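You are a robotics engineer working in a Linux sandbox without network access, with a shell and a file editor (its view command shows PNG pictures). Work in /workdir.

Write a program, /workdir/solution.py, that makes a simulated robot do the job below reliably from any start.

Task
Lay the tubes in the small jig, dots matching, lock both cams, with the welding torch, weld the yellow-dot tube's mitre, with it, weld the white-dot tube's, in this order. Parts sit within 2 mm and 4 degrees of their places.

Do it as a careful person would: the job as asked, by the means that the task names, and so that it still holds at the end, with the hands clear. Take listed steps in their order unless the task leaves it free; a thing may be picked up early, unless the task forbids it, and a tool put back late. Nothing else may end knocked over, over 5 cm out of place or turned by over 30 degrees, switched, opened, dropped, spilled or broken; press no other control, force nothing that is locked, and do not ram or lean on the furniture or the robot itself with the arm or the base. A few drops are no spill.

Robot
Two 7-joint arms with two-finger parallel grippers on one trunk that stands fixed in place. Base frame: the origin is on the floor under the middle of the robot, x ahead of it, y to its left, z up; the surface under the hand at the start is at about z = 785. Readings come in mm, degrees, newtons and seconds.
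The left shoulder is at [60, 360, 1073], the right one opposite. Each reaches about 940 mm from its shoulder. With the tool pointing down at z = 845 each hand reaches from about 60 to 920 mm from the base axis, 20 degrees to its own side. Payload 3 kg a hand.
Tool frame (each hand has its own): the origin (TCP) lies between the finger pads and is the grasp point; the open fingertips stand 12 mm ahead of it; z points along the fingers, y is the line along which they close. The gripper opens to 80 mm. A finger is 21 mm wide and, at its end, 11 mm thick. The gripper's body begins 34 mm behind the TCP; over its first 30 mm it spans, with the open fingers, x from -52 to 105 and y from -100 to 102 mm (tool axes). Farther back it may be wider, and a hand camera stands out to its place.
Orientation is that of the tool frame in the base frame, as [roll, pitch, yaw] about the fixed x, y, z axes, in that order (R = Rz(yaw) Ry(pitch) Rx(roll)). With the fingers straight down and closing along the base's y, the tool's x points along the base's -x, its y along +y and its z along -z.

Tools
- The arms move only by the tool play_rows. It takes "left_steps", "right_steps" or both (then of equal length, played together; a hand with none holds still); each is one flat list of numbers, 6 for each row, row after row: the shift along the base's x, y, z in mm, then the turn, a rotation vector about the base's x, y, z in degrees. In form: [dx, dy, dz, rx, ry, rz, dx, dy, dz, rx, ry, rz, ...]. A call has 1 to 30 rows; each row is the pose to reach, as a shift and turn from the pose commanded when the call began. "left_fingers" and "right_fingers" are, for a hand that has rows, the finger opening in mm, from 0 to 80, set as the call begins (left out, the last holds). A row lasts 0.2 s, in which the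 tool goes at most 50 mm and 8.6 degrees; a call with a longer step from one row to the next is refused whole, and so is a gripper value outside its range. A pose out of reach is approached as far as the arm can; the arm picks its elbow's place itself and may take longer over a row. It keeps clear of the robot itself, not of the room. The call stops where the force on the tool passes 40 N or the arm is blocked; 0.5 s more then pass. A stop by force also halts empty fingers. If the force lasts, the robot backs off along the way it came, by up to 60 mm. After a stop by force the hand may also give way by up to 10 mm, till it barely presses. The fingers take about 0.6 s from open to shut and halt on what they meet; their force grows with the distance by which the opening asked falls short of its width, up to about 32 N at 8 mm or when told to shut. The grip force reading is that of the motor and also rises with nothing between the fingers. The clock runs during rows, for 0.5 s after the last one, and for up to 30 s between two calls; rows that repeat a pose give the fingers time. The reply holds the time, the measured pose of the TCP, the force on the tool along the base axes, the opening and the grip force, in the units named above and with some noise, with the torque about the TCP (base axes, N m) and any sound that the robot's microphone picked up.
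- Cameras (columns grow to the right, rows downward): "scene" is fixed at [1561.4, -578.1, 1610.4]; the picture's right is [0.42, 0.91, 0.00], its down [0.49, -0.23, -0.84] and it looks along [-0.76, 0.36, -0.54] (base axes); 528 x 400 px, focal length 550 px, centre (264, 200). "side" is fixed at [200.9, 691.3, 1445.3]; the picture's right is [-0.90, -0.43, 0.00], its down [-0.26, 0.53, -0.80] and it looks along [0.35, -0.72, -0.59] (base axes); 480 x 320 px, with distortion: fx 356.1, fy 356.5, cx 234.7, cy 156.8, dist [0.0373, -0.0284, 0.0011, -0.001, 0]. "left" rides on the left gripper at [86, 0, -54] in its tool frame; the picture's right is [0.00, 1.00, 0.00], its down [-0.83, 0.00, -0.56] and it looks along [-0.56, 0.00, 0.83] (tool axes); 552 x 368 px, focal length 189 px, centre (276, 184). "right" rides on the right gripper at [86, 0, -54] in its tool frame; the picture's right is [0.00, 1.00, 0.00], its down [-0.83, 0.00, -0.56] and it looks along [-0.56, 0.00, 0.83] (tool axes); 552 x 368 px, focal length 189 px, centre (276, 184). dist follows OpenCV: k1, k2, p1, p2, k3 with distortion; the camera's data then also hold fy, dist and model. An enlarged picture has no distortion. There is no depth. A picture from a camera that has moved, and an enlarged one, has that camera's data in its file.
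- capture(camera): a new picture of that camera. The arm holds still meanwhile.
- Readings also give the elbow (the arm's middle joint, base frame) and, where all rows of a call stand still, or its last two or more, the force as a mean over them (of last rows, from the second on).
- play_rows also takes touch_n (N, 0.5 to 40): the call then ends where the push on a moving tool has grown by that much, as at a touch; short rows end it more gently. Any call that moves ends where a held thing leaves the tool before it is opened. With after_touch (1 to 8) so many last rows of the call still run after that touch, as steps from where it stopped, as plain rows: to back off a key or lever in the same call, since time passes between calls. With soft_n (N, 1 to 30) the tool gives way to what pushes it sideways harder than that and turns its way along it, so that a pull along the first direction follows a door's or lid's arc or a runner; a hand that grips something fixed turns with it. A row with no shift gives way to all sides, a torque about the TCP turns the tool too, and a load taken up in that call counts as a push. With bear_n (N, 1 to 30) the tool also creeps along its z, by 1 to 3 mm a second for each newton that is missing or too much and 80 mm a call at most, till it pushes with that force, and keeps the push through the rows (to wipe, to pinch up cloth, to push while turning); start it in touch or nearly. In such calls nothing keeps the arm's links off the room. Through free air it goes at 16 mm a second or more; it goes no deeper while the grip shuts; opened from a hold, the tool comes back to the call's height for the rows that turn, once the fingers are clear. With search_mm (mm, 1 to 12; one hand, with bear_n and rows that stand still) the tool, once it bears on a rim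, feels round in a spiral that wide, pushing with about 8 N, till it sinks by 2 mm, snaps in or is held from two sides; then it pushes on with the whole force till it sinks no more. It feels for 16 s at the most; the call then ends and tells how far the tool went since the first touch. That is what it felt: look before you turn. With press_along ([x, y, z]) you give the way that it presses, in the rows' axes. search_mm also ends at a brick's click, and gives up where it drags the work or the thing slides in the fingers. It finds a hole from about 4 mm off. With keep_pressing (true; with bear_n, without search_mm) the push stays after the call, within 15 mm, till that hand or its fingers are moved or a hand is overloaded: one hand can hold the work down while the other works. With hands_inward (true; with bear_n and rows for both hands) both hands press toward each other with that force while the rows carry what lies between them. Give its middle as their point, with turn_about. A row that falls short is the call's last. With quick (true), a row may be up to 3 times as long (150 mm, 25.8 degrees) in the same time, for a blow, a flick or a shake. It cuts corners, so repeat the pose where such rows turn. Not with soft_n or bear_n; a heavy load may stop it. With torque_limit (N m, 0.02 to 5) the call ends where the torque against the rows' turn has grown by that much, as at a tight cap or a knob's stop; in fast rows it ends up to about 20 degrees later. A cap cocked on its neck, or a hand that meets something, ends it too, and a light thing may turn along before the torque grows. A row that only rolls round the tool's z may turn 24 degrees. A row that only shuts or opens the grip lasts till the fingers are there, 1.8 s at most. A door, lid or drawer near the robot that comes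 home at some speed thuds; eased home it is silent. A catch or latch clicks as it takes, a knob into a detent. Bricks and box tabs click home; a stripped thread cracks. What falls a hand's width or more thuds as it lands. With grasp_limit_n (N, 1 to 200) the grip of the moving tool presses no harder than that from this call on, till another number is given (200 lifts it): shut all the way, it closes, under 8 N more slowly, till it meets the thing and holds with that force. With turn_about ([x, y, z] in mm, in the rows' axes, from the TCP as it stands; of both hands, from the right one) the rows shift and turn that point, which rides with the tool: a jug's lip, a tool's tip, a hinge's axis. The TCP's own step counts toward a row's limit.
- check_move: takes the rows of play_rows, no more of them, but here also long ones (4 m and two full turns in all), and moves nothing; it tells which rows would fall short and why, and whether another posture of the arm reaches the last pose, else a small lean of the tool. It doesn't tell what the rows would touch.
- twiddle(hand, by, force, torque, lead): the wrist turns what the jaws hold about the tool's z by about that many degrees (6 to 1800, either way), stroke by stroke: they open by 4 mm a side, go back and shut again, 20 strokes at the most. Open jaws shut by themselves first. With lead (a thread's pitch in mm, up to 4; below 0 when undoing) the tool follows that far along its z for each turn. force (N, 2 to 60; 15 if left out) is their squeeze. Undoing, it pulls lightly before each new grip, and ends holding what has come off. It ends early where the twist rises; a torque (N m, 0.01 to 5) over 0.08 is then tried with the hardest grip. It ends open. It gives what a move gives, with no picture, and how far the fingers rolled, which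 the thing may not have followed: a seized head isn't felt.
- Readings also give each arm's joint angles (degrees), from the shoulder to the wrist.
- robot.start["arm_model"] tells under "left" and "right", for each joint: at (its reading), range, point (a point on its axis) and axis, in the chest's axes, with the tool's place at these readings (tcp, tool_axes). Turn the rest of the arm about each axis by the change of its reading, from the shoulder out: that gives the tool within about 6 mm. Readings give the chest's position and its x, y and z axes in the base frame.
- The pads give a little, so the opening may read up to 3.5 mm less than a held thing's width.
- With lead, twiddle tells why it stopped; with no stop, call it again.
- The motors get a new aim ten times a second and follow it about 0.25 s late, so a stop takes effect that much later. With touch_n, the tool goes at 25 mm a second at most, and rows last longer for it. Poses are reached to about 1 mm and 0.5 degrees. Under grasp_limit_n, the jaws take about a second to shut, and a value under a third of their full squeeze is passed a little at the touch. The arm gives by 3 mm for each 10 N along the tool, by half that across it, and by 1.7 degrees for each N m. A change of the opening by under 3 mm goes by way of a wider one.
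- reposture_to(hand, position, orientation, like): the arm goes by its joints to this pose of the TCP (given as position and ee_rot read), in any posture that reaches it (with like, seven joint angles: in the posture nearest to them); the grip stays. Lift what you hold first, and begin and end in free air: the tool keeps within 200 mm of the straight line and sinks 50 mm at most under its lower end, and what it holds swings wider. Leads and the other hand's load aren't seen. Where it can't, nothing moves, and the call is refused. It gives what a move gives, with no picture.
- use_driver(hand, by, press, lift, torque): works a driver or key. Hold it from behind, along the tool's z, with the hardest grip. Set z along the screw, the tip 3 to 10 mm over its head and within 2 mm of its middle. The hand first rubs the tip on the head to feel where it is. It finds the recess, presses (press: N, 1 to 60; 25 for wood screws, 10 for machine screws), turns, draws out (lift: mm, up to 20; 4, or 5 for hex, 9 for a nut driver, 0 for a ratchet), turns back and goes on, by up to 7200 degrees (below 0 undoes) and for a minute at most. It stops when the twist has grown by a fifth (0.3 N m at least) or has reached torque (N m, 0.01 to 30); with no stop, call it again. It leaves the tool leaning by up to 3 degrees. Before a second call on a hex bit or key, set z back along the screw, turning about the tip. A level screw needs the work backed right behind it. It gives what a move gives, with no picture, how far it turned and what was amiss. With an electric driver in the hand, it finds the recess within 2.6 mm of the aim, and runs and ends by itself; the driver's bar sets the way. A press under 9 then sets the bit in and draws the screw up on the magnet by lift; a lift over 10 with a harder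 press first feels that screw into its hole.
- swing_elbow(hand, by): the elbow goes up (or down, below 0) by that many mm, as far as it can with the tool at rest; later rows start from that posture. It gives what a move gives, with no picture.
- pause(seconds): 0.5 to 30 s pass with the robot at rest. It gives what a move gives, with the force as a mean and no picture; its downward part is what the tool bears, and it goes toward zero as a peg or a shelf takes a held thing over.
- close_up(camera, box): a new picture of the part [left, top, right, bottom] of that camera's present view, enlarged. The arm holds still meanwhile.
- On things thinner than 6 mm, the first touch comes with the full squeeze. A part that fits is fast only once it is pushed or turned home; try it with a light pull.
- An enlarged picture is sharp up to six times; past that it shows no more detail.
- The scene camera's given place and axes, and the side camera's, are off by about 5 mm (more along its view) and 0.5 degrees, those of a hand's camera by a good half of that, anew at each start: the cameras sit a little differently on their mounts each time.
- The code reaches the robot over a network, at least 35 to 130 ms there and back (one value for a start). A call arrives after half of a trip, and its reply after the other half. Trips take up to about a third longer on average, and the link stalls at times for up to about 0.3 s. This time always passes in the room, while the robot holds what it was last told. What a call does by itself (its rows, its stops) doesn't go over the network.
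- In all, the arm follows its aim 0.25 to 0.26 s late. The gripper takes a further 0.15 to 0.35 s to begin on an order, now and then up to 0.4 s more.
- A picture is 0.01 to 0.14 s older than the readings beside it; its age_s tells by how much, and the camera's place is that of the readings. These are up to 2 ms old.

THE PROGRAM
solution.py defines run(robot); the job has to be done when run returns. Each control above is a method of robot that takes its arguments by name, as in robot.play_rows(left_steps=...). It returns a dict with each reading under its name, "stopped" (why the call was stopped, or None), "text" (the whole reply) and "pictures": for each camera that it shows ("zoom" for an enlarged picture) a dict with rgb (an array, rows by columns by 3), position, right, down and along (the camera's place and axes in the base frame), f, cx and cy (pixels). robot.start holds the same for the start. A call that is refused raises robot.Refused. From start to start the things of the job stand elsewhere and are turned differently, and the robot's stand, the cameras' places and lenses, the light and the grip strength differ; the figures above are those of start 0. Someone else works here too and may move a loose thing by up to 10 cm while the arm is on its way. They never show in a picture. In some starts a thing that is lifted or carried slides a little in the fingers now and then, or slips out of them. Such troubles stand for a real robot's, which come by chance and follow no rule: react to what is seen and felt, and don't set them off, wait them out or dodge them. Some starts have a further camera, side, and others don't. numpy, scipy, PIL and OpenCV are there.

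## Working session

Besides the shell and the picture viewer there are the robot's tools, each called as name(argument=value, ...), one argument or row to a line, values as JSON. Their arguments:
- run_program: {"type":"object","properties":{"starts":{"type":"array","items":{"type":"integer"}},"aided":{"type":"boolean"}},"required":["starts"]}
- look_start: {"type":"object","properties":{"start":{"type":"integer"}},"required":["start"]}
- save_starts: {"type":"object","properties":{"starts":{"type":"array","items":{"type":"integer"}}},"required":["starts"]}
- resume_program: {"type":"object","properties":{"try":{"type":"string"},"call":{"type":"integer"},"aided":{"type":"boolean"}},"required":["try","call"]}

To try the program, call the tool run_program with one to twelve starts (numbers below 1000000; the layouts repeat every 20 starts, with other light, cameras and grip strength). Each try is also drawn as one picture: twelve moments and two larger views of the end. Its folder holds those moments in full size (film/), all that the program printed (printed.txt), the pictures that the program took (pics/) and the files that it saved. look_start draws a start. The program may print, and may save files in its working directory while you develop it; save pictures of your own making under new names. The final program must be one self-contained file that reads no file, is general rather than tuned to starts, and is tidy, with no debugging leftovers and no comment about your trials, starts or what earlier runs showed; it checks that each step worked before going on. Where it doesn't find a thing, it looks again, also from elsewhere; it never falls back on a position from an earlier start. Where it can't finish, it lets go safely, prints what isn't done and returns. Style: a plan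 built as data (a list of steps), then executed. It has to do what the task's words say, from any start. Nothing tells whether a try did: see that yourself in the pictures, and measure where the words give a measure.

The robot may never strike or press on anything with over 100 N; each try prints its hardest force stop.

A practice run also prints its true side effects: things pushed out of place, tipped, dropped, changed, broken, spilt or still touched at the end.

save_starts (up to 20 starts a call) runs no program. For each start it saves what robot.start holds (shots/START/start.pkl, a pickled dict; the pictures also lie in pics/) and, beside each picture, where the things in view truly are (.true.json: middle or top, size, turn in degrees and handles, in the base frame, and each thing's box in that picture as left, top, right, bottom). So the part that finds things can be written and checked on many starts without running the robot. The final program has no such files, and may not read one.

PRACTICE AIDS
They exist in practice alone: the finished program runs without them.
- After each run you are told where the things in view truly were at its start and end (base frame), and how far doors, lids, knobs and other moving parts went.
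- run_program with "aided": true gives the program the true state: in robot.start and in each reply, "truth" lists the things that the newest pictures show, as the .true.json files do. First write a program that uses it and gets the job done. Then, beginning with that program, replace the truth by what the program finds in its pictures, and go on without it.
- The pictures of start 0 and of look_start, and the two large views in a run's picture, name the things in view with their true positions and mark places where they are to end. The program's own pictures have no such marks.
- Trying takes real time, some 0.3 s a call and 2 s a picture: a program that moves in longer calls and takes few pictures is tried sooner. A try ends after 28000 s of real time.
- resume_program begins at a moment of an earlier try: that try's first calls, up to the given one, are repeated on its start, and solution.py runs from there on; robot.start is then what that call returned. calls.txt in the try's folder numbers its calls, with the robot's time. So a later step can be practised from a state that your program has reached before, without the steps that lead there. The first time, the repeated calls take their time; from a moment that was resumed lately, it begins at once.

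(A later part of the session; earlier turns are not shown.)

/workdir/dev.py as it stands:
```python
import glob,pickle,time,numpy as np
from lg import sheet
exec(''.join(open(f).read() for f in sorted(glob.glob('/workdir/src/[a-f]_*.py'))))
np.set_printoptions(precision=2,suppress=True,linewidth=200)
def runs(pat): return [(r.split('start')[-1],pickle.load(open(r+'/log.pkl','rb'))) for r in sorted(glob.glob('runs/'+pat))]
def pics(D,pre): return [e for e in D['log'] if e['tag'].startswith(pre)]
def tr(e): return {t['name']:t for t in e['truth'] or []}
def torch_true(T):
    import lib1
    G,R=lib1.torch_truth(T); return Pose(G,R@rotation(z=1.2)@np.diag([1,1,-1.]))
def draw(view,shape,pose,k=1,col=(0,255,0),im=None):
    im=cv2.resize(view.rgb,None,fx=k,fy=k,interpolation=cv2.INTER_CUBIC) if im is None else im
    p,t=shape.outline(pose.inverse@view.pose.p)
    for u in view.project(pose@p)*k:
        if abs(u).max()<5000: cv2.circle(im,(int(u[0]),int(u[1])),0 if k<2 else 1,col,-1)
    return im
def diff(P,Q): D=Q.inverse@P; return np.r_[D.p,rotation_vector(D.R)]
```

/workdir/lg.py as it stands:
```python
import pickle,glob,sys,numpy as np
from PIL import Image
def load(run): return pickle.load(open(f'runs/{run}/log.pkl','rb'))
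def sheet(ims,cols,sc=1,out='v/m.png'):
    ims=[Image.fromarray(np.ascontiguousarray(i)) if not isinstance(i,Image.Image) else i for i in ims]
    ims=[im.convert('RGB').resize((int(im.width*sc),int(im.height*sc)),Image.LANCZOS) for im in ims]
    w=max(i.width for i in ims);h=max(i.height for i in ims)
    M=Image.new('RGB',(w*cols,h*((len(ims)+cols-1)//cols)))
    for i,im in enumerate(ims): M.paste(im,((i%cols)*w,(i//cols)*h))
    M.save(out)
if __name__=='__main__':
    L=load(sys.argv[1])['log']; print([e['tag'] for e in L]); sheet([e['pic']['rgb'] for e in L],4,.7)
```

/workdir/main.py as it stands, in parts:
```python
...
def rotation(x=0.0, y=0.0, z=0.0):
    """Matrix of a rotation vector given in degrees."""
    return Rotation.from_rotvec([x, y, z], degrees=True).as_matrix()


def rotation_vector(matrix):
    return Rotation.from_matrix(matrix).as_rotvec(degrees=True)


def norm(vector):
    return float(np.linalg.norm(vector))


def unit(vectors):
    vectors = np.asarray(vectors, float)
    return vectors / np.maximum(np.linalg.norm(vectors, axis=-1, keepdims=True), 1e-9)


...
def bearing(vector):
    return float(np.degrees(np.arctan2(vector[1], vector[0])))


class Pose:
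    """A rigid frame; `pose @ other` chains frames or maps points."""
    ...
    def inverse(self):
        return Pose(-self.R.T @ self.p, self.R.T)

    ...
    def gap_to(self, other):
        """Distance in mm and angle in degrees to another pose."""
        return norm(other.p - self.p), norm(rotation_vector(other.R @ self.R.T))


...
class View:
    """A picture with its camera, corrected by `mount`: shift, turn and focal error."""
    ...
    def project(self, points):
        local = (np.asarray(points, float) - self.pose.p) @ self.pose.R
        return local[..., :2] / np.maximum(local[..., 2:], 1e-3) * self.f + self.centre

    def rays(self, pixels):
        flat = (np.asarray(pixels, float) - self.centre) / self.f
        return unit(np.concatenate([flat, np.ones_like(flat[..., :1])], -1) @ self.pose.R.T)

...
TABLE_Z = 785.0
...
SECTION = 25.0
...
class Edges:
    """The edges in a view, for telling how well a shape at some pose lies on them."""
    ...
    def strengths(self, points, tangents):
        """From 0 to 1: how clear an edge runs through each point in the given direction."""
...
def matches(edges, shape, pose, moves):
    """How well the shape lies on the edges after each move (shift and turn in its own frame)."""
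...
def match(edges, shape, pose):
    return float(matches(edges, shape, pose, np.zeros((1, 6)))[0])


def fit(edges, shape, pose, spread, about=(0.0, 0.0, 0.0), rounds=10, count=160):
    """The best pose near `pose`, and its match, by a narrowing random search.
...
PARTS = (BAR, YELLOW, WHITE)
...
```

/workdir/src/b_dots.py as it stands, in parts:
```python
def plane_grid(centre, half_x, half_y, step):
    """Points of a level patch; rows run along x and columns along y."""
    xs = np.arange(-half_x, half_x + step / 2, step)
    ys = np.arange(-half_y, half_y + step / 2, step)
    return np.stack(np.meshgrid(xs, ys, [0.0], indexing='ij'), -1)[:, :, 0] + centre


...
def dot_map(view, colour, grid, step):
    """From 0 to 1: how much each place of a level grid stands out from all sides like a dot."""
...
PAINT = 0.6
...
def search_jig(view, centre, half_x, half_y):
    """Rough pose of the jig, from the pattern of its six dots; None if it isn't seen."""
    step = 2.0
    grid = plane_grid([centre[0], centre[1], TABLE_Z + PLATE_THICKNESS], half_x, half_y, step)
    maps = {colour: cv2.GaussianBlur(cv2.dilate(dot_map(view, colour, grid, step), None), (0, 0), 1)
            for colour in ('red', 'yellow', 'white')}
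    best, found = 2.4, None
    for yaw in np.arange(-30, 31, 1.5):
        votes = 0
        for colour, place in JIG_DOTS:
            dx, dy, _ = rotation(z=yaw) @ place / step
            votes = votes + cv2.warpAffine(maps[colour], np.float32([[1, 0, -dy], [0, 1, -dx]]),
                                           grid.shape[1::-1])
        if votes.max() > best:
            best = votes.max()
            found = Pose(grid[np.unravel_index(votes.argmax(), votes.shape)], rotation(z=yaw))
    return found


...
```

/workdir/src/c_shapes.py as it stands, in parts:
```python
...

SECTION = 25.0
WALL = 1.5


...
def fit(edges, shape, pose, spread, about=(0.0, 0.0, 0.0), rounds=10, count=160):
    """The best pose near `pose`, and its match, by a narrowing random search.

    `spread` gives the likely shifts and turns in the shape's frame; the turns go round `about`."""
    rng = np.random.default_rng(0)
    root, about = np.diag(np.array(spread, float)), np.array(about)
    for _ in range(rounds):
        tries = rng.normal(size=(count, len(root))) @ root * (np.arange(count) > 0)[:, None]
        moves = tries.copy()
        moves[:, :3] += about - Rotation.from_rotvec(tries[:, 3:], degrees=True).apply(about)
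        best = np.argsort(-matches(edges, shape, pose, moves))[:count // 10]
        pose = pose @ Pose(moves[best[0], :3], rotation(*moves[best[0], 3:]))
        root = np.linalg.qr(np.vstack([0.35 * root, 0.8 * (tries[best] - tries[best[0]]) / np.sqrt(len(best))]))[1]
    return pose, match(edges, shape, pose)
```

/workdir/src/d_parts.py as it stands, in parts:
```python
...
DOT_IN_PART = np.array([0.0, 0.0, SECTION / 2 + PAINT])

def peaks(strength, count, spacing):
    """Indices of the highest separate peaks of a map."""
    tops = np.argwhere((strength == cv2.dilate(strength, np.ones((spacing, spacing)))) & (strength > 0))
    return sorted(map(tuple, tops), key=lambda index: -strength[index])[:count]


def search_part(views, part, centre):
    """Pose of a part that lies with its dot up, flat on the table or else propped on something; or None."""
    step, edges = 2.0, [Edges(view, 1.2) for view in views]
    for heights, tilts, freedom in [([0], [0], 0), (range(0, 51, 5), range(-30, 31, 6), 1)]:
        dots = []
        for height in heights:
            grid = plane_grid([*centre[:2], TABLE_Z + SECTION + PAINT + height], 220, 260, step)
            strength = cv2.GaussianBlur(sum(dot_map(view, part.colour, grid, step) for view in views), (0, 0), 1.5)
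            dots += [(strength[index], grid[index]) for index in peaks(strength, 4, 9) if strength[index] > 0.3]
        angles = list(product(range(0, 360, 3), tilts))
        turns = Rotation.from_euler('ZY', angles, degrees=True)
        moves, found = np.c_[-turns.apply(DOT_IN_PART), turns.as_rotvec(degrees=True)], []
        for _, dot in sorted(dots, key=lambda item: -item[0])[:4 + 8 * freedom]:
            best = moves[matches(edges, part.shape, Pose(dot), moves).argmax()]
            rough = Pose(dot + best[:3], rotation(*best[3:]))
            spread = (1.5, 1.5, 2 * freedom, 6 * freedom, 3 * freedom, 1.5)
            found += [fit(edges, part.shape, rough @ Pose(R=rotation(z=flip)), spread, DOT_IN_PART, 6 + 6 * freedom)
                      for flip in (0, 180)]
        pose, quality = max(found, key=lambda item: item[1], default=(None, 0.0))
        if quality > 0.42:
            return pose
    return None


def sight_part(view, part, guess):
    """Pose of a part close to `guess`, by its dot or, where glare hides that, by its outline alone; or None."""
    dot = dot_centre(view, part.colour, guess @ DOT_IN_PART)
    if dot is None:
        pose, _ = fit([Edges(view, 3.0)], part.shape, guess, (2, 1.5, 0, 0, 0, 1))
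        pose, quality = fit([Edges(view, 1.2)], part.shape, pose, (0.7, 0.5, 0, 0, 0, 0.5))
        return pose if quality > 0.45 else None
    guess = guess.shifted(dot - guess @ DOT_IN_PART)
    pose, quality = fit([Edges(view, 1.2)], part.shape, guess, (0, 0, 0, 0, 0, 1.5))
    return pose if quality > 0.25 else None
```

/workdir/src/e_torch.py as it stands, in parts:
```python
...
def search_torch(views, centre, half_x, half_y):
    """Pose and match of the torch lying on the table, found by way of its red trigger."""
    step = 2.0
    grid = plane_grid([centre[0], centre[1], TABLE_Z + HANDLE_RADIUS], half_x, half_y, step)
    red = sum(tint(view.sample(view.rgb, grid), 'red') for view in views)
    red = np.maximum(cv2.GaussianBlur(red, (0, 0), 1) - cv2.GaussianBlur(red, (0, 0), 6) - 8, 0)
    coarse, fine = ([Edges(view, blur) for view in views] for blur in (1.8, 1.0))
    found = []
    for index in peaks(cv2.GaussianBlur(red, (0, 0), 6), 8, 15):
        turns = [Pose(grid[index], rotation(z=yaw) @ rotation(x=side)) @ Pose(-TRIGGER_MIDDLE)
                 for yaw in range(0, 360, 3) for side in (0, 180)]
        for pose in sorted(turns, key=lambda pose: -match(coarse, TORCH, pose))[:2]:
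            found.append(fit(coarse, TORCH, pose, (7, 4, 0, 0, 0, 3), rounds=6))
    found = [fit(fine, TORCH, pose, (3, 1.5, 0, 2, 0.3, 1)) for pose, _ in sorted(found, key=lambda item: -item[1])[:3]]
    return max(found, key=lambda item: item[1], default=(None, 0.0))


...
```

View /workdir/v/m.png

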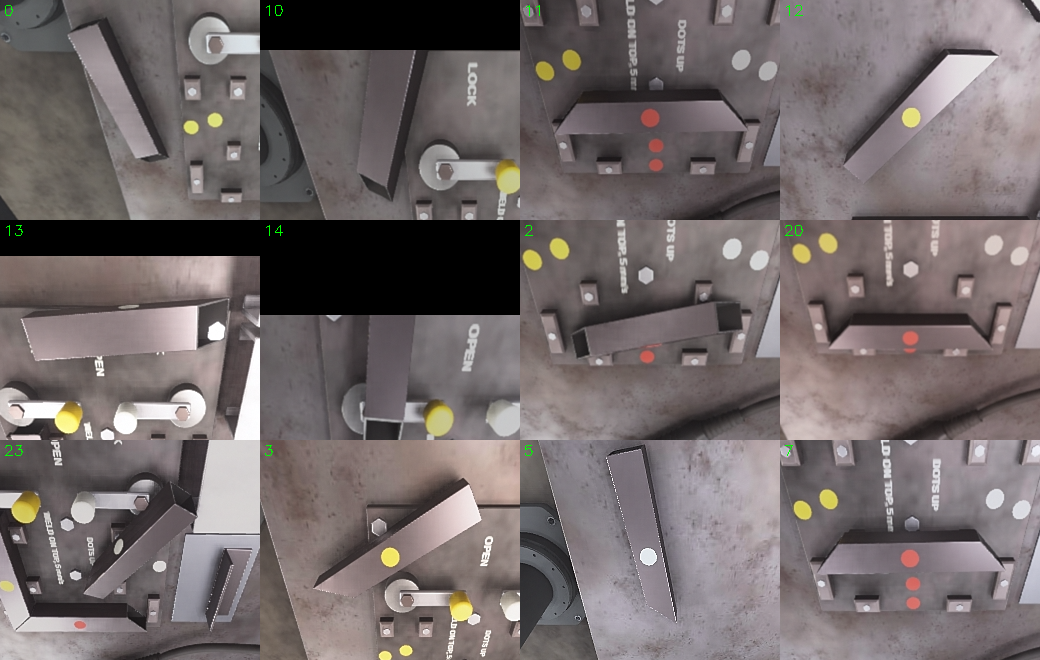

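```bash
cd /workdir && cat > t26.py <<'EOF'
from dev import *
import sys
NM={'red':'mitred bar','yellow':'yellow-dot tube','white':'white-dot tube'}
def line_strength(edges, points):
    """How clearly each row of points lies on a straight edge, over all the views."""
    tangents = unit(points[..., -1:, :] - points[..., :1, :]) + 0 * points
    return np.mean([one.strengths(points, tangents).mean(-1) for one in edges], 0)

def straight_edges(edges, centre):
    heights, lines = TABLE_Z + np.arange(0.0, 80.0, 2.0), []
    for one in edges:
        view, others = one.view, [other for other in edges if other is not one]
        grey = cv2.normalize(np.log(view.rgb.mean(2) + 25), None, 0, 500, cv2.NORM_MINMAX)
        segs = np.vstack([cv2.createLineSegmentDetector().detect(np.clip(grey - low, 0, 255).astype(np.uint8))[0] for low in (0,150)]) if MODE==1 else cv2.createLineSegmentDetector(0, 0.8, 0.6, QUANT).detect(cv2.cvtColor(view.rgb,cv2.COLOR_RGB2GRAY))[0]
        for ray, other_ray in view.rays(segs.reshape(-1, 2, 2) + 0.5):
            firsts, lasts = (view.pose.p + np.outer(heights - view.pose.p[2], r / r[2]) for r in (ray, other_ray))
            length = norm(lasts[15] - firsts[15])
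            if 30 < length < 190 and norm(firsts[15] - centre) < REACH:
                first, last = np.nonzero(np.abs(heights[:, None] - heights) < 0.6 * length)
                points = np.linspace(firsts[first], lasts[last], 12, axis=1)
                strength = line_strength(others, points)
                best = points[strength.argmax()]
                lines.append((strength.max(), best))
    return lines

def search_fallen(views, part, centre, known):
    edges = [Edges(view, 1.2) for view in views]
    lines = straight_edges(edges, centre)
    prisms = []
    rolls = np.arange(0, 360, 5)
    spokes = np.array([rotation(x=roll)[:, 1] for roll in rolls])[:, None]
    for strength, points in lines:
        dx, dy, dz = unit(points[-1] - points[0])
        line = Pose(points.mean(0), rotation(z=bearing([dx, dy])) @ rotation(y=-np.degrees(np.arcsin(dz))))
        near, far = (line_strength(edges, points + radius * spokes @ line.R.T) for radius in (SECTION, SECTION * 2 ** 0.5))
        total = near + np.roll(near, -18) + np.roll(far, -9)
        for k in np.argsort(-total*(total>=np.maximum(np.roll(total,1),np.roll(total,-1))))[:2]:
            pose = line @ Pose(R=rotation(x=rolls[k])) @ Pose([0, SECTION / 2, SECTION / 2])
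            if pose.p[2] > TABLE_Z + 9 and not any(norm((other.inverse @ pose.p) / [90, 20, 20]) < 1 for other in known):
                prisms.append((strength + total[k], pose))
    slides = np.outer(np.arange(-66, 67, 2), [1, 0, 0, 0, 0, 0])
    found = []
    for _, prism in sorted(prisms, key=lambda item: -item[0])[:NP]:
        for roll, flip in product(range(0, 360, 90), (0, 180)):
            pose = prism @ Pose(R=rotation(x=roll) @ rotation(z=flip))
            scores = matches(edges, part.shape, pose, slides)
            found.append((pose @ Pose(slides[scores.argmax(), :3]), scores.max()))
    found = [fit(edges, part.shape, pose, (2, 1, 1, 4, 1.5, 1.5)) for pose, _ in sorted(found, key=lambda item: -item[1])[:NF]]
    return sorted(found, key=lambda item: -item[1]),len(lines),len(prisms)
MODE=0;QUANT=1.0;REACH=260;NP=60;NF=16;SEL=[0,1,2]
for a in sys.argv[2:]: exec(a)
def cases(pat):
  for name,D in runs(pat):
    es=[e for e in D['log'] if 'drop:' in e['tag']]
    if es: yield name,es[0]['tag'].split('drop:')[1],[es[k] for k in SEL]
  for name,D in runs('028_start6[25]'):
    es=[e for e in D['log'] if 'find_part:white' in e['tag']]
    yield name,'white',es[:3] if name=='62' else es[3:6]
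def tpose(t,c): return Pose(t['centre'],rotation(z=t['yaw']+(90 if c=='red' else 0)))
if __name__=='__main__':
 ims=[]
 for name,c,es in cases(sys.argv[1]):
    T={}
    for e in es: T.update(tr(e))
    t=T[NM[c]]; part=[p for p in PARTS if p.colour==c][0]
    known=[tpose(T[NM[k]],k) for k in NM if k!=c and NM[k] in T]
    views=[View(e['pic'],e['mount']) for e in es]; t0=time.time()
    F,nl,npr=search_fallen(views,part,np.array(t['centre'])+[40,-40,0],known)
    P,q=F[0]; other=max([b for a,b in F if norm(a.p-np.array(t['centre']))>15],default=0)
    alt=max([b for a,b in F if a.gap_to(P)[1]>30],default=0)
    print(name,c,'%.1fs'%(time.time()-t0),nl,npr,'q %.2f false %.2f alt %.2f'%(q,other,alt),(P.p-t['centre']).round(1),'tilt %.0f/%.0f'%(np.degrees(np.arccos(P.R[2,2])),t['tilt']),'yaw %.0f/%.0f'%(P.yaw,tpose(t,c).yaw),'pitch %.0f'%np.degrees(np.arcsin(P.R[2,0])))
EOF
python3 t26.py '031*'
```

```text
0 yellow 15.9s 125 152 q 0.57 false 0.50 alt 0.52 [-1.2  2.3  1.2] tilt 87/90 yaw -75/-75 pitch -0
10 yellow 15.6s 151 183 q 0.64 false 0.51 alt 0.58 [-1.1  0.7 -0.7] tilt 100/103 yaw -111/-112 pitch -6
11 red 15.1s 156 208 q 0.45 false 0.45 alt 0.44 [  -0.5 -215.4   -9.3] tilt 119/0 yaw 40/1 pitch -3
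12 yellow 15.1s 136 176 q 0.62 false 0.00 alt 0.54 [ 1.  -0.8 -0.3] tilt 1/0 yaw 44/43 pitch 1
13 white 15.5s 174 223 q 0.55 false 0.48 alt 0.50 [ 0.9  1.4 -1. ] tilt 87/90 yaw 4/4 pitch -0
14 yellow 14.4s 135 170 q 0.61 false 0.43 alt 0.43 [ 0.4 -0.7 -0.2] tilt 91/91 yaw -94/-94 pitch 16
2 red 19.0s 146 192 q 0.54 false 0.48 alt 0.54 [ 1.4 -0.8 -1.1] tilt 56/57 yaw 12/14 pitch 3
20 red 16.8s 150 206 q 0.60 false 0.00 alt 0.60 [1.5 0.2 0.1] tilt 1/0 yaw 0/0 pitch -1
23 white 14.2s 171 217 q 0.55 false 0.48 alt 0.50 [ 0.1 -0.4  0.4] tilt 77/75 yaw -126/-126 pitch -11
3 yellow 13.4s 140 182 q 0.61 false 0.49 alt 0.53 [ 0.6 -0.6  0.4] tilt 1/0 yaw -149/-149 pitch -1
5 white 14.0s 83 118 q 0.64 false 0.49 alt 0.56 [-0.7  0.2  1.2] tilt 0/0 yaw -81/-81 pitch -0
7 red 16.1s 162 225 q 0.57 false 0.50 alt 0.56 [-0.5 -0.7  1.8] tilt 1/0 yaw 1/1 pitch -1
62 white 14.4s 74 88 q 0.65 false 0.00 alt 0.58 [-0.2 -0.5  0.5] tilt 89/90 yaw -46/-46 pitch -0
65 white 16.3s 179 225 q 0.63 false 0.00 alt 0.55 [0.  0.3 1.5] tilt 159/157 yaw -54/-55 pitch -16
```

```bash
cd /workdir && cat > t27.py <<'EOF'
import sys; sys.argv=['x','031*']
exec(open('t26.py').read().split("if __name__")[0])
for name,c,es in cases('031_start11'):
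    T={}
    for e in es: T.update(tr(e))
    t=T[NM[c]]; part=[p for p in PARTS if p.colour==c][0]
    views=[View(e['pic'],e['mount']) for e in es]; edges=[Edges(v,1.2) for v in views]
    P,q=fit(edges,part.shape,tpose(t,c),(1,1,1,1,1,1)); print(q,[match([e],part.shape,P) for e in edges])
    t0=time.time(); L=straight_edges(edges,P.p); print(time.time()-t0)
    for s,p in L:
        a=P.inverse@p
        if abs(a[:,1:]).max()<30 and abs(a[:,0]).max()<100: print(round(s,2),a[0],a[-1])
    ims=[]
    for v in views:
        u=v.project(P.p).astype(int); k=3
        im=cv2.resize(v.rgb,None,fx=k,fy=k,interpolation=cv2.INTER_CUBIC)
        for x in cv2.createLineSegmentDetector(0, 0.8, 0.6, QUANT).detect(cv2.cvtColor(v.rgb,cv2.COLOR_RGB2GRAY))[0][:,0]:
            if norm(x[:2]-x[2:])>15: cv2.line(im,tuple(((x[:2]+.5)*k).astype(int)),tuple(((x[2:]+.5)*k).astype(int)),(0,255,0),1)
        ims.append(cv2.copyMakeBorder(im,400,400,400,400,0)[u[1]*k+400-200:u[1]*k+400+200,u[0]*k+400-220:u[0]*k+400+220])
    cv2.imwrite('v/m.png',np.hstack(ims)[...,::-1]); break
EOF
python3 t27.py
```

```text
0.5686878698777641 [0.49781354831377345, 0.5387225204467796, 0.669527540872739]
2.0253260135650635
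0.62 [-74.23  -9.48  13.01] [-50.07  22.43  18.09]
0.71 [ 79.04 -10.13  15.19] [57.21 11.26 14.88]
0.55 [61.97 11.08 11.01] [ 87.31 -12.71   3.38]
0.45 [ 62.92  -4.9  -27.2 ] [-62.43  -5.2  -28.63]
0.74 [76.56 -7.84 17.16] [55.76 12.   12.85]
0.63 [-55.66  12.7   11.81] [-77.14  -9.34  12.93]
0.33 [-80.36  -5.11   2.89] [-54.43  29.82 -21.94]
0.54 [  5.68  19.97 -18.43] [53.87 16.87  0.86]
0.69 [-68.22 -12.76  11.13] [-39.39 -13.98  11.9 ]
0.58 [51.44 21.13  6.85] [77.66 -3.94 11.24]
0.54 [ 27.59 -12.98  11.75] [ 77.58 -12.78  13.12]
0.38 [-58.94  17.05  -6.23] [-24.94  17.96 -11.29]
0.34 [-79.63 -13.22  12.81] [ 76.46 -12.97  21.09]
0.52 [-55.85  11.51  15.79] [-80.03 -12.34   8.81]
0.53 [55.3  13.31 12.85] [-54.83  12.28  11.83]
0.77 [77.46 -9.13 15.16] [55.59 12.42 14.85]
0.28 [ 86.58 -15.19  -4.68] [-79.53 -15.6   -5.23]
0.37 [-95.16 -19.78 -13.72] [-73.6    7.9   -2.75]
```

View /workdir/v/m.png

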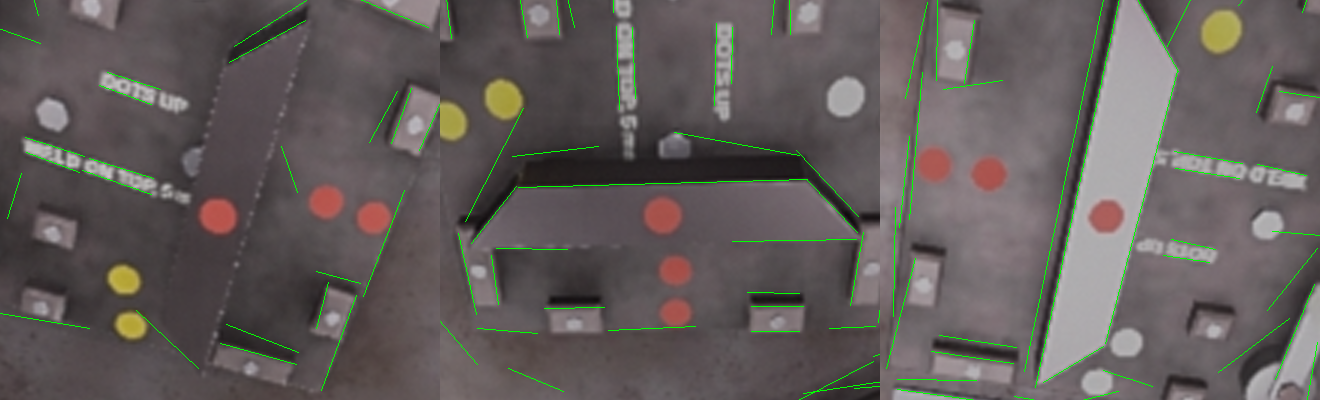

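```bash
cd /workdir && python3 - <<'EOF'
s=open('src/d_parts.py').read()
a=s.index('def search_part'); b=s.index('def sight_part')
new='''def search_part(views, part, centre):
    """Pose of a part that lies flat on the table with its dot up; or None."""
    step, edges = 2.0, [Edges(view, 1.2) for view in views]
    grid = plane_grid([*centre[:2], TABLE_Z + SECTION + PAINT], 220, 260, step)
    strength = cv2.GaussianBlur(sum(dot_map(view, part.colour, grid, step) for view in views), (0, 0), 1.5)
    turns, found = np.outer(np.arange(0, 360, 3), [0, 0, 0, 0, 0, 1.0]), []
    for index in peaks(strength * (strength > 0.3), 4, 9):
        middle = Pose(grid[index] - DOT_IN_PART)
        yaw = turns[matches(edges, part.shape, middle, turns).argmax(), 5]
        found += [fit(edges, part.shape, Pose(middle.p, rotation(z=yaw + flip)), (1.5, 1.5, 0, 0, 0, 1.5), rounds=6)
                  for flip in (0, 180)]
    pose, quality = max(found, key=lambda item: item[1], default=(None, 0.0))
    return pose if quality > 0.42 else None


def frame_along(middle, direction):
    """The frame with x along a direction and y level."""
    return Pose(middle, rotation(z=bearing(direction)) @ rotation(y=-np.degrees(np.arcsin(unit(direction)[2]))))


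def line_strength(edges, lines):
    """How clearly each row of points lies on a straight edge."""
    tangents = unit(lines[..., -1:, :] - lines[..., :1, :]) + 0 * lines
    return np.mean([one.strengths(lines, tangents).mean(-1) for one in edges], 0)


def straight_edges(edges, centre):
    """Rows of points along the straight edges of each view, at the heights where the other views see them too."""
    heights, detector = TABLE_Z + np.arange(0.0, 80.0, 2.0), cv2.createLineSegmentDetector(0, 0.8, 0.6, 1.0)
    for one in edges:
        view, others = one.view, [other for other in edges if other is not one]
        segments = detector.detect(cv2.cvtColor(view.rgb, cv2.COLOR_RGB2GRAY))[0]
        for rays in view.rays(np.reshape([] if segments is None else segments, (-1, 2, 2)) + 0.5):
            firsts, lasts = (view.pose.p + np.outer(heights - view.pose.p[2], ray / ray[2]) for ray in rays)
            length = norm(lasts[15] - firsts[15])
            if 30 < length < 190 and norm(firsts[15] - centre) < 260:
                first, last = np.nonzero(np.abs(heights[:, None] - heights) < 0.7 * length)
                lines = np.linspace(firsts[first], lasts[last], 12, axis=1)
                yield lines[line_strength(others, lines).argmax()]


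def search_fallen(views, part, centre, others):
    """Pose of a part that lies any way round or on other things, by its outline; `others` are the other parts."""
    edges, rolls, tubes = [Edges(view, 1.2) for view in views], np.arange(0, 360, 5), []
    spokes = np.array([rotation(x=roll)[:, 1] for roll in rolls])[:, None]
    for line in straight_edges(edges, centre):
        frame, weight = frame_along(line.mean(0), line[-1] - line[0]), min(norm(line[-1] - line[0]), 110) ** 0.4
        near, far = (line_strength(edges, line + radius * spokes @ frame.R.T) for radius in (SECTION, DIAGONAL))
        strength = line_strength(edges, line) + near + np.roll(near, -90 // 5) + np.roll(far, -45 // 5)
        for _, index in peaks(strength[None], 2, 5):
            pose = frame @ Pose(R=rotation(x=rolls[index])) @ Pose([0, SECTION / 2, SECTION / 2])
            if pose.p[2] > TABLE_Z + 9 and all(norm(other.inverse @ pose.p / [90, 20, 20]) > 1 for other in others):
                tubes.append((pose, weight * strength[index]))
    slides, found = np.outer(np.arange(-66, 67, 2), [1.0, 0, 0, 0, 0, 0]), []
    for (tube, _), roll, flip in product(best(tubes, 40), range(0, 360, 90), (0, 180)):
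        pose = tube @ Pose(R=rotation(x=roll) @ rotation(z=flip))
        scores = matches(edges, part.shape, pose, slides)
        found.append((pose @ Pose(slides[scores.argmax(), :3]), scores.max()))
    found = [fit(edges, part.shape, pose, (2, 1, 1, 4, 1.5, 1.5)) for pose, _ in best(found, 14)]
    return next((pose for pose, quality in best(found, 1) if quality > FALLEN_Q), None)


FALLEN_Q = 0.48
'''
s=s[:a]+new+'\n\n'+s[b:]
s=s.replace('''def peaks(''','''def best(scored, count):
    """The highest of some (thing, score) pairs."""
    return sorted(scored, key=lambda item: -item[1])[:count]


def peaks(''')
s=s.replace('''    pose, quality = max(found, key=lambda item: item[1], default=(None, 0.0))
    return pose if quality > 0.42 else None
''','''    return next((pose for pose, quality in best(found, 1) if quality > 0.42), None)
''')
open('src/d_parts.py','w').write(s)
s=open('src/c_shapes.py').read()
s=s.replace("SECTION = 25.0\n","SECTION = 25.0\nDIAGONAL = SECTION * np.sqrt(2)\n")
s=s.replace("best = np.argsort(-matches(edges, shape, pose, moves))[:count // 10]","top = np.argsort(-matches(edges, shape, pose, moves))[:count // 10]").replace("moves[best[0], :3], rotation(*moves[best[0], 3:])","moves[top[0], :3], rotation(*moves[top[0], 3:])").replace("(tries[best] - tries[best[0]]) / np.sqrt(len(best))","(tries[top] - tries[top[0]]) / np.sqrt(len(top))")
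open('src/c_shapes.py','w').write(s)
s=open('src/b_dots.py').read()
s=s.replace("best, found = 2.4, None","most, found = 2.4, None").replace("votes.max() > best:","votes.max() > most:").replace("best = votes.max()","most = votes.max()")
open('src/b_dots.py','w').write(s)
s=open('src/e_torch.py').read()
s=s.replace("for pose, _ in sorted(found, key=lambda item: -item[1])[:3]]","for pose, _ in best(found, 3)]")
open('src/e_torch.py','w').write(s)
EOF
grep -n "best" src/*.py | cut -c1-120
cat > t26.py <<'EOF'
from dev import *
import dev,sys
dev.FALLEN_Q=0
NM={'red':'mitred bar','yellow':'yellow-dot tube','white':'white-dot tube'}
def cases(pat):
  for name,D in runs(pat):
    es=[e for e in D['log'] if 'drop:' in e['tag']]
    if es: yield name,es[0]['tag'].split('drop:')[1],es[:3]
  for name,D in runs('028_start6[25]'):
    es=[e for e in D['log'] if 'find_part:white' in e['tag']]
    yield name,'white',es[:3] if name=='62' else es[3:6]
def tpose(t,c): return Pose(t['centre'],rotation(z=t['yaw']+(90 if c=='red' else 0)))
if __name__=='__main__':
 for name,c,es in cases(sys.argv[1]):
    T={}
    for e in es: T.update(tr(e))
    t=T[NM[c]]; part=[p for p in PARTS if p.colour==c][0]
    known=[tpose(T[NM[k]],k) for k in NM if k!=c and NM[k] in T]
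    views=[View(e['pic'],e['mount']) for e in es]; t0=time.time(); E=[Edges(v,1.2) for v in views]
    cen=np.array(t['centre'])+[40,-40,0]
    P=search_fallen(views,part,cen,known); dt=time.time()-t0; S=search_part(views,part,cen)
    Q=search_fallen(views,part,cen,known+[P])
    print(name,c,'%.1fs'%dt,'q %.2f'%match(E,part.shape,P),(P.p-t['centre']).round(1),'tilt %.0f/%.0f'%(np.degrees(np.arccos(P.R[2,2])),t['tilt']),'yaw %.0f/%.0f'%(P.yaw,tpose(t,c).yaw),'| false %.2f'%match(E,part.shape,Q),(Pose(*es[0]['jig']).inverse@Q.p).round(0),'flat',S and (S.p-t['centre']).round(1))
EOF
python3 t26.py '031*'
```

```text
src/c_shapes.py:78:    """The best pose near `pose`, and its match, by a narrowing random search.
src/d_parts.py:23:def best(scored, count):
src/d_parts.py:45:    return next((pose for pose, quality in best(found, 1) if quality > 0.42), None)
src/d_parts.py:87:    for (tube, _), roll, flip in product(best(tubes, 40), range(0, 360, 90), (0, 180)):
src/d_parts.py:91:    found = [fit(edges, part.shape, pose, (2, 1, 1, 4, 1.5, 1.5)) for pose, _ in best(found, 14)]
src/d_parts.py:92:    return next((pose for pose, quality in best(found, 1) if quality > FALLEN_Q), None)
src/e_torch.py:82:    found = [fit(fine, TORCH, pose, (3, 1.5, 0, 2, 0.3, 1)) for pose, _ in best(found, 3)]
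0 yellow 13.6s q 0.57 [-1.1  2.4  1.1] tilt 88/90 yaw -75/-75 | false 0.50 [ -16. -194.   -0.] flat None
10 yellow 13.9s q 0.64 [-1.1  0.7 -0.7] tilt 100/103 yaw -111/-112 | false 0.46 [-9.  1. 32.] flat None
11 red 12.6s q 0.47 [  -0.9 -194.3  -19. ] tilt 75/0 yaw -141/1 | false 0.45 [  -6. -170.   13.] flat None
12 yellow 13.4s q 0.62 [ 1.  -0.8 -0.3] tilt 1/0 yaw 44/43 | false 0.45 [109. 206.  15.] flat [ 0.2 -1.   0.5]
13 white 14.5s q 0.55 [ 0.9  1.4 -1. ] tilt 87/90 yaw 4/4 | false 0.47 [170.  55.   4.] flat None
14 yellow 13.3s q 0.61 [ 0.4 -0.7 -0.2] tilt 91/91 yaw -94/-94 | false 0.45 [-9.  0. 30.] flat None
2 red 17.3s q 0.54 [ 1.4 -0.8 -1.1] tilt 56/57 yaw 12/14 | false 0.48 [  14. -179.    7.] flat None
20 red 14.5s q 0.60 [1.2 0.3 0.4] tilt 1/0 yaw 0/0 | false 0.48 [  -4. -205.    9.] flat [-0.4 -1.8 -9.5]
23 white 14.2s q 0.50 [-1.3 -0.  -0.4] tilt 106/75 yaw 54/-126 | false 0.48 [165.  52.   9.] flat None
3 yellow 13.6s q 0.61 [ 0.6 -0.6  0.4] tilt 1/0 yaw -149/-149 | false 0.49 [-10.  -1.  26.] flat None
5 white 11.3s q 0.64 [-0.7  0.2  1.2] tilt 0/0 yaw -81/-81 | false 0.49 [-30. 203.   3.] flat [-0.8  0.   0.5]
7 red 14.5s q 0.57 [-0.3 -0.6  0.8] tilt 1/0 yaw 1/1 | false 0.50 [   8. -178.    7.] flat None
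62 white 11.8s q 0.65 [-0.2 -0.5  0.5] tilt 89/90 yaw -46/-46 | false 0.44 [ 57. 483.  24.] flat None
65 white 13.4s q 0.63 [0.  0.3 1.5] tilt 159/157 yaw -54/-55 | false 0.50 [-38.  84.  13.] flat None
```

```bash
cd /workdir && cat > t27.py <<'EOF'
import sys; sys.argv=['x','031*']
exec(open('t26.py').read().split("if __name__")[0])
for name,c,es in cases('031_start11'):
    T={}
    for e in es: T.update(tr(e))
    t=T[NM[c]]; part=[p for p in PARTS if p.colour==c][0]
    views=[View(e['pic'],e['mount']) for e in es]; edges=[Edges(v,1.2) for v in views]
    P,q=fit(edges,part.shape,tpose(t,c),(1,1,1,1,1,1)); rolls=np.arange(0,360,5); tubes=[]
    spokes = np.array([rotation(x=roll)[:, 1] for roll in rolls])[:, None]
    for line in straight_edges(edges, P.p):
        frame, weight = frame_along(line.mean(0), line[-1] - line[0]), min(norm(line[-1] - line[0]), 110) ** 0.4
        near, far = (line_strength(edges, line + radius * spokes @ frame.R.T) for radius in (SECTION, DIAGONAL))
        strength = line_strength(edges, line) + near + np.roll(near, -90 // 5) + np.roll(far, -45 // 5)
        for _, index in peaks(strength[None], 2, 5):
            pose = frame @ Pose(R=rotation(x=rolls[index])) @ Pose([0, SECTION / 2, SECTION / 2])
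            tubes.append((pose, weight * strength[index]))
        a=P.inverse@line
        if abs(a[0,0]-55.3)<1 and abs(a[0,1]-13.3)<1: print(line_strength(edges,line),'\n',near,'\n',strength,frame.yaw)
    for i,(p,s) in enumerate(best(tubes,200)):
        a=P.inverse@p
        if i%20==0 or (norm(a.p[1:])<20 and abs(a.R[0,0])>0.95): print(i,round(s,1),a.p,rotation_vector(a.R))
    break
EOF
python3 t27.py
```

```text
0.5764538806450235 
 [0.47 0.46 0.45 0.43 0.35 0.22 0.18 0.2  0.16 0.14 0.13 0.13 0.09 0.03 0.06 0.19 0.17 0.08 0.08 0.04 0.06 0.1  0.29 0.25 0.12 0.07 0.15 0.16 0.15 0.16 0.14 0.12 0.11 0.08 0.07 0.07 0.06 0.07 0.08
 0.08 0.07 0.05 0.05 0.05 0.07 0.07 0.07 0.12 0.12 0.12 0.23 0.4  0.44 0.27 0.25 0.17 0.09 0.07 0.23 0.28 0.25 0.03 0.03 0.04 0.16 0.27 0.33 0.38 0.37 0.34 0.34 0.41] 
 [1.32 1.17 1.2  1.18 1.28 1.13 1.16 1.09 0.93 0.94 0.91 0.93 0.83 0.94 0.99 0.94 1.05 0.91 0.92 0.82 0.8  0.82 0.98 0.95 0.79 0.74 0.83 0.87 0.88 0.93 0.92 0.89 0.97 1.07 1.14 0.97 0.93 0.86 0.77
 0.73 0.93 1.02 1.2  1.02 0.83 0.96 1.   1.15 1.07 1.28 1.49 1.72 1.67 1.57 1.56 1.51 1.34 1.24 1.42 1.32 1.18 0.95 0.91 0.9  1.02 1.14 1.15 1.18 1.28 1.38 1.43 1.39] -178.5964913826559
0 13.7 [ -35.14 -228.34  -35.2 ] [-52.64 137.99 -44.32]
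20 11.7 [  84.04 -121.58  -10.57] [-45.82 155.46 -48.95]
32 11.3 [ 0.46  4.16 -3.08] [  -0.17  142.92 -108.19]
40 10.6 [  22.73 -202.37  -22.99] [-53.73 152.58 -39.66]
41 10.6 [  0.06   4.9  -13.3 ] [ -0.93 114.58 138.41]
60 9.8 [ 123.78 -116.51  -37.48] [-138.36  -27.57   18.05]
80 9.3 [  33.99 -195.28  -22.92] [-52.85 153.11 -49.13]
84 9.1 [-1.02  0.6   5.78] [-84.22  -2.53  -2.16]
97 8.6 [  3.5    1.29 -10.78] [ -0.28 175.32  40.09]
100 8.5 [117.37 120.41 -33.52] [-122.36 -121.37    6.61]
120 7.9 [184.6  -74.   -12.36] [-33.76 -31.16  13.32]
140 7.3 [126.39 -24.24 -11.28] [114.69 106.36  34.72]
151 6.8 [-40.26   2.12  -0.21] [105.39   7.33  -6.73]
155 6.7 [52.8   1.73  2.49] [-79.24  -1.47  -0.9 ]
157 6.7 [ 3.45 -2.01  6.59] [ -0.37 131.87 122.45]
160 6.6 [192.32  91.21   3.33] [-104.22    0.08   -1.33]
180 6.0 [269.88  11.48 -11.77] [ 3.27  2.12 90.54]
186 5.9 [53.03 -8.08 -4.58] [-119.23   -1.19   -1.5 ]
193 5.8 [-53.15  -8.57  -5.49] [-119.17    1.6    -3.08]
197 5.7 [-52.92   1.23   1.59] [-79.19   0.4   -3.1 ]
```

```bash
cd /workdir && python3 - <<'EOF'
s=open('src/d_parts.py').read()
a=s.index('def search_part'); b=s.index('def sight_part')
new='''def dot_places(views, part, centre, height):
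    """Likely places of a part's dot at a height over the table, with their strengths."""
    step = 2.0
    grid = plane_grid([*centre[:2], TABLE_Z + height + PAINT], 220, 260, step)
    strength = cv2.GaussianBlur(sum(dot_map(view, part.colour, grid, step) for view in views), (0, 0), 1.5)
    return [(grid[index], strength[index]) for index in peaks(strength, 4, 9) if strength[index] > 0.3]


def poses_by_dot(edges, part, dot, tilts):
    """The part turned about its dot to suit the edges best, and the same end for end."""
    turns = Rotation.from_euler('ZY', list(product(range(0, 360, 3), tilts)), degrees=True)
    moves = np.c_[-turns.apply(DOT_IN_PART), turns.as_rotvec(degrees=True)]
    move = moves[matches(edges, part.shape, Pose(dot), moves).argmax()]
    return [Pose(dot + move[:3], rotation(*move[3:]) @ rotation(z=flip)) for flip in (0, 180)]


def search_part(views, part, centre):
    """Pose of a part that lies flat on the table with its dot up; or None."""
    edges = [Edges(view, 1.2) for view in views]
    found = [fit(edges, part.shape, pose, (1.5, 1.5, 0, 0, 0, 1.5), rounds=6)
             for dot, _ in dot_places(views, part, centre, SECTION) for pose in poses_by_dot(edges, part, dot, [0])]
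    return next((pose for pose, quality in best(found, 1) if quality > 0.42), None)


def frame_along(middle, direction):
    """The frame with x along a direction and y level."""
    return Pose(middle, rotation(z=bearing(direction)) @ rotation(y=-np.degrees(np.arcsin(unit(direction)[2]))))


def axis_gap(pose, other):
    """How far apart the axes of two parts are."""
    return float(np.linalg.norm((pose @ AXIS)[:, None] - other @ AXIS, axis=-1).min())


def line_strength(edges, lines):
    """How clearly each row of points lies on a straight edge."""
    tangents = unit(lines[..., -1:, :] - lines[..., :1, :]) + 0 * lines
    return np.mean([one.strengths(lines, tangents).mean(-1) for one in edges], 0)


def straight_edges(edges, centre):
    """Rows of points along the straight edges of each view, at the heights where the other views see them too."""
    heights, detector = TABLE_Z + np.arange(0.0, 80.0, 2.0), cv2.createLineSegmentDetector(0, 0.8, 0.6, 1.0)
    for one in edges:
        view, others = one.view, [other for other in edges if other is not one]
        segments = detector.detect(cv2.cvtColor(view.rgb, cv2.COLOR_RGB2GRAY))[0]
        for rays in view.rays(np.reshape([] if segments is None else segments, (-1, 2, 2)) + 0.5):
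            firsts, lasts = (view.pose.p + np.outer(heights - view.pose.p[2], ray / ray[2]) for ray in rays)
            length = norm(lasts[15] - firsts[15])
            if 30 < length < 190 and norm(firsts[15] - centre) < 260:
                first, last = np.nonzero(np.abs(heights[:, None] - heights) < 0.7 * length)
                lines = np.linspace(firsts[first], lasts[last], 12, axis=1)
                yield lines[line_strength(others, lines).argmax()]


def tubes_by_edge(edges, line):
    """Poses of the square tubes that have a line as one long edge and suit the views best, with their strengths."""
    frame, weight = frame_along(line.mean(0), line[-1] - line[0]), min(norm(line[-1] - line[0]), 110) ** 0.4
    rolls = np.arange(0, 360, 5)
    spokes = np.array([frame.R @ rotation(x=roll)[:, 1] for roll in rolls])[:, None]
    near, far = (line_strength(edges, line + radius * spokes) for radius in (SECTION, DIAGONAL))
    strength = weight * (line_strength(edges, line) + near + np.roll(near, -90 // 5) + np.roll(far, -45 // 5))
    return [(frame @ Pose(R=rotation(x=rolls[index])) @ Pose([0, SECTION / 2, SECTION / 2]), strength[index])
            for _, index in peaks(strength[None], 2, 5)]


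def search_fallen(views, part, centre, possible):
    """Pose of a part that lies any way round or on other things, among those that are `possible`; or None."""
    edges = [Edges(view, 1.2) for view in views]
    tubes = [tube for line in straight_edges(edges, centre) for tube in tubes_by_edge(edges, line) if possible(tube[0])]
    slides, rough = np.outer(np.arange(-66, 67, 2), [1.0, 0, 0, 0, 0, 0]), []
    for (tube, _), roll, flip in product(best(tubes, 30), range(0, 360, 90), (0, 180)):
        pose = tube @ Pose(R=rotation(x=roll) @ rotation(z=flip))
        scores = matches(edges, part.shape, pose, slides)
        rough.append((pose @ Pose(slides[scores.argmax(), :3]), scores.max()))
    dots = [dot for height in range(25, 76, 5) for dot in dot_places(views, part, centre, height)]
    by_dot = [pose for dot, _ in best(dots, 12) for pose in poses_by_dot(edges, part, dot, range(-24, 25, 8))]
    by_dot = [(pose, match(edges, part.shape, pose)) for pose in by_dot if possible(pose)]
    found = [fit(edges, part.shape, pose, FALLEN_SPREAD) for pose, _ in best(rough, 10) + best(by_dot, 4)]
    for pose, _ in best([item for item in found if possible(item[0])], 1):
        turned = [pose @ Pose(R=rotation(x=roll) @ rotation(z=flip)) for roll in range(0, 360, 90) for flip in (0, 180)]
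        pose, quality = best([fit(edges, part.shape, pose, FALLEN_SPREAD) for pose in turned], 1)[0]
        if quality > FALLEN_Q:
            return pose
    return None


FALLEN_Q = 0.48
FALLEN_SPREAD = (3, 1, 1.5, 4, 2, 1.5)
AXIS = np.outer(np.linspace(-60, 60, 13), [1.0, 0, 0])
'''
s=s[:a]+new+'\n\n'+s[b:]
open('src/d_parts.py','w').write(s)
s=open('t26.py').read()
s=s.replace("es[:3]\n  for","[es[k] for k in eval(sys.argv[2])]\n  for")
s=s.replace("P=search_fallen(views,part,cen,known);","J=Pose(*es[0]['jig']); ok=lambda K:lambda p: p.p[2]>TABLE_Z+9 and (J.inverse@p.p)[0]<150 and (J.inverse@p.p)[1]>-120 and all(axis_gap(p,k)>20 for k in K)\n    P=search_fallen(views,part,cen,ok(known));").replace("cen,known+[P])","cen,ok(known+[P]))")
open('t26.py','w').write(s)
EOF
(python3 t26.py '031*' '[0,1,2]' > v/a.txt &  python3 t26.py '031*' '[0,1,2,3,4,5]' > v/b.txt; wait); cut -c1-130 v/a.txt v/b.txt
```

```text
Still running in the background as job /tmp/bash_jobs.1000/bbf6823c84aa (pid 1639).
```

```bash
cd /workdir; cut -c1-130 v/a.txt v/b.txt; ps aux | grep t26 | head; free -m
```

```text
0 yellow 24.9s q 0.57 [-1.1  2.4  1. ] tilt 87/90 yaw -75/-75 | false 0.38 [  78. -114.    6.] flat None
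10 yellow 24.5s q 0.64 [-1.1  0.7 -0.7] tilt 100/103 yaw -111/-112 | false 0.45 [-7.  2. 34.] flat None
11 red 24.4s q 0.57 [ 0.1 -1.1  0.2] tilt 2/0 yaw 1/1 | false 0.41 [  25. -115.   10.] flat None
12 yellow 25.4s q 0.62 [ 1.2 -0.9 -0.6] tilt 2/0 yaw 44/43 | false 0.45 [109. 207.  14.] flat [ 0.2 -1.   0.5]
13 white 22.0s q 0.55 [0.5 1.2 0.8] tilt 88/90 yaw 4/4 | false 0.45 [-38.  87.  25.] flat None
14 yellow 24.0s q 0.61 [ 0.4 -0.7 -0.2] tilt 91/91 yaw -94/-94 | false 0.44 [-8.  0. 31.] flat None
2 red 30.0s q 0.54 [ 1.4 -0.7 -1.1] tilt 56/57 yaw 12/14 | false 0.45 [  61. -120.    5.] flat None
20 red 30.4s q 0.60 [ 1.5  0.2 -0. ] tilt 1/0 yaw 0/0 | false 0.42 [ 1. -1. 15.] flat [-0.4 -1.8 -9.5]
23 white 24.2s q 0.55 [ 0.  -0.3  1.2] tilt 77/75 yaw -127/-126 | false 0.41 [  53. -103.   20.] flat None
3 yellow 23.4s q 0.61 [ 0.6 -0.5  0.4] tilt 1/0 yaw -149/-149 | false 0.45 [-9.  4. 33.] flat None
5 white 18.3s q 0.64 [-0.7  0.1  1.5] tilt 0/0 yaw -81/-81 | false 0.50 [ 14. 204.   6.] flat [-0.8  0.   0.5]
7 red 24.7s q 0.57 [-0.5 -0.7  1.8] tilt 1/0 yaw 1/1 | false 0.42 [141. -75.   6.] flat None
62 white 18.5s q 0.65 [-0.2 -0.3  0.4] tilt 89/90 yaw -46/-46 | false 0.44 [ 57. 483.  24.] flat None
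65 white 25.7s q 0.63 [0.  0.3 1.5] tilt 159/157 yaw -54/-55 | false 0.50 [-38.  84.  13.] flat None
agent     1986  0.0  0.0   4320  2584 ?        S    17:03   0:00 grep t26
               total        used        free      shared  buff/cache   available
Mem:            3987         572        3162          13         477        3414
Swap:              0           0           0
```

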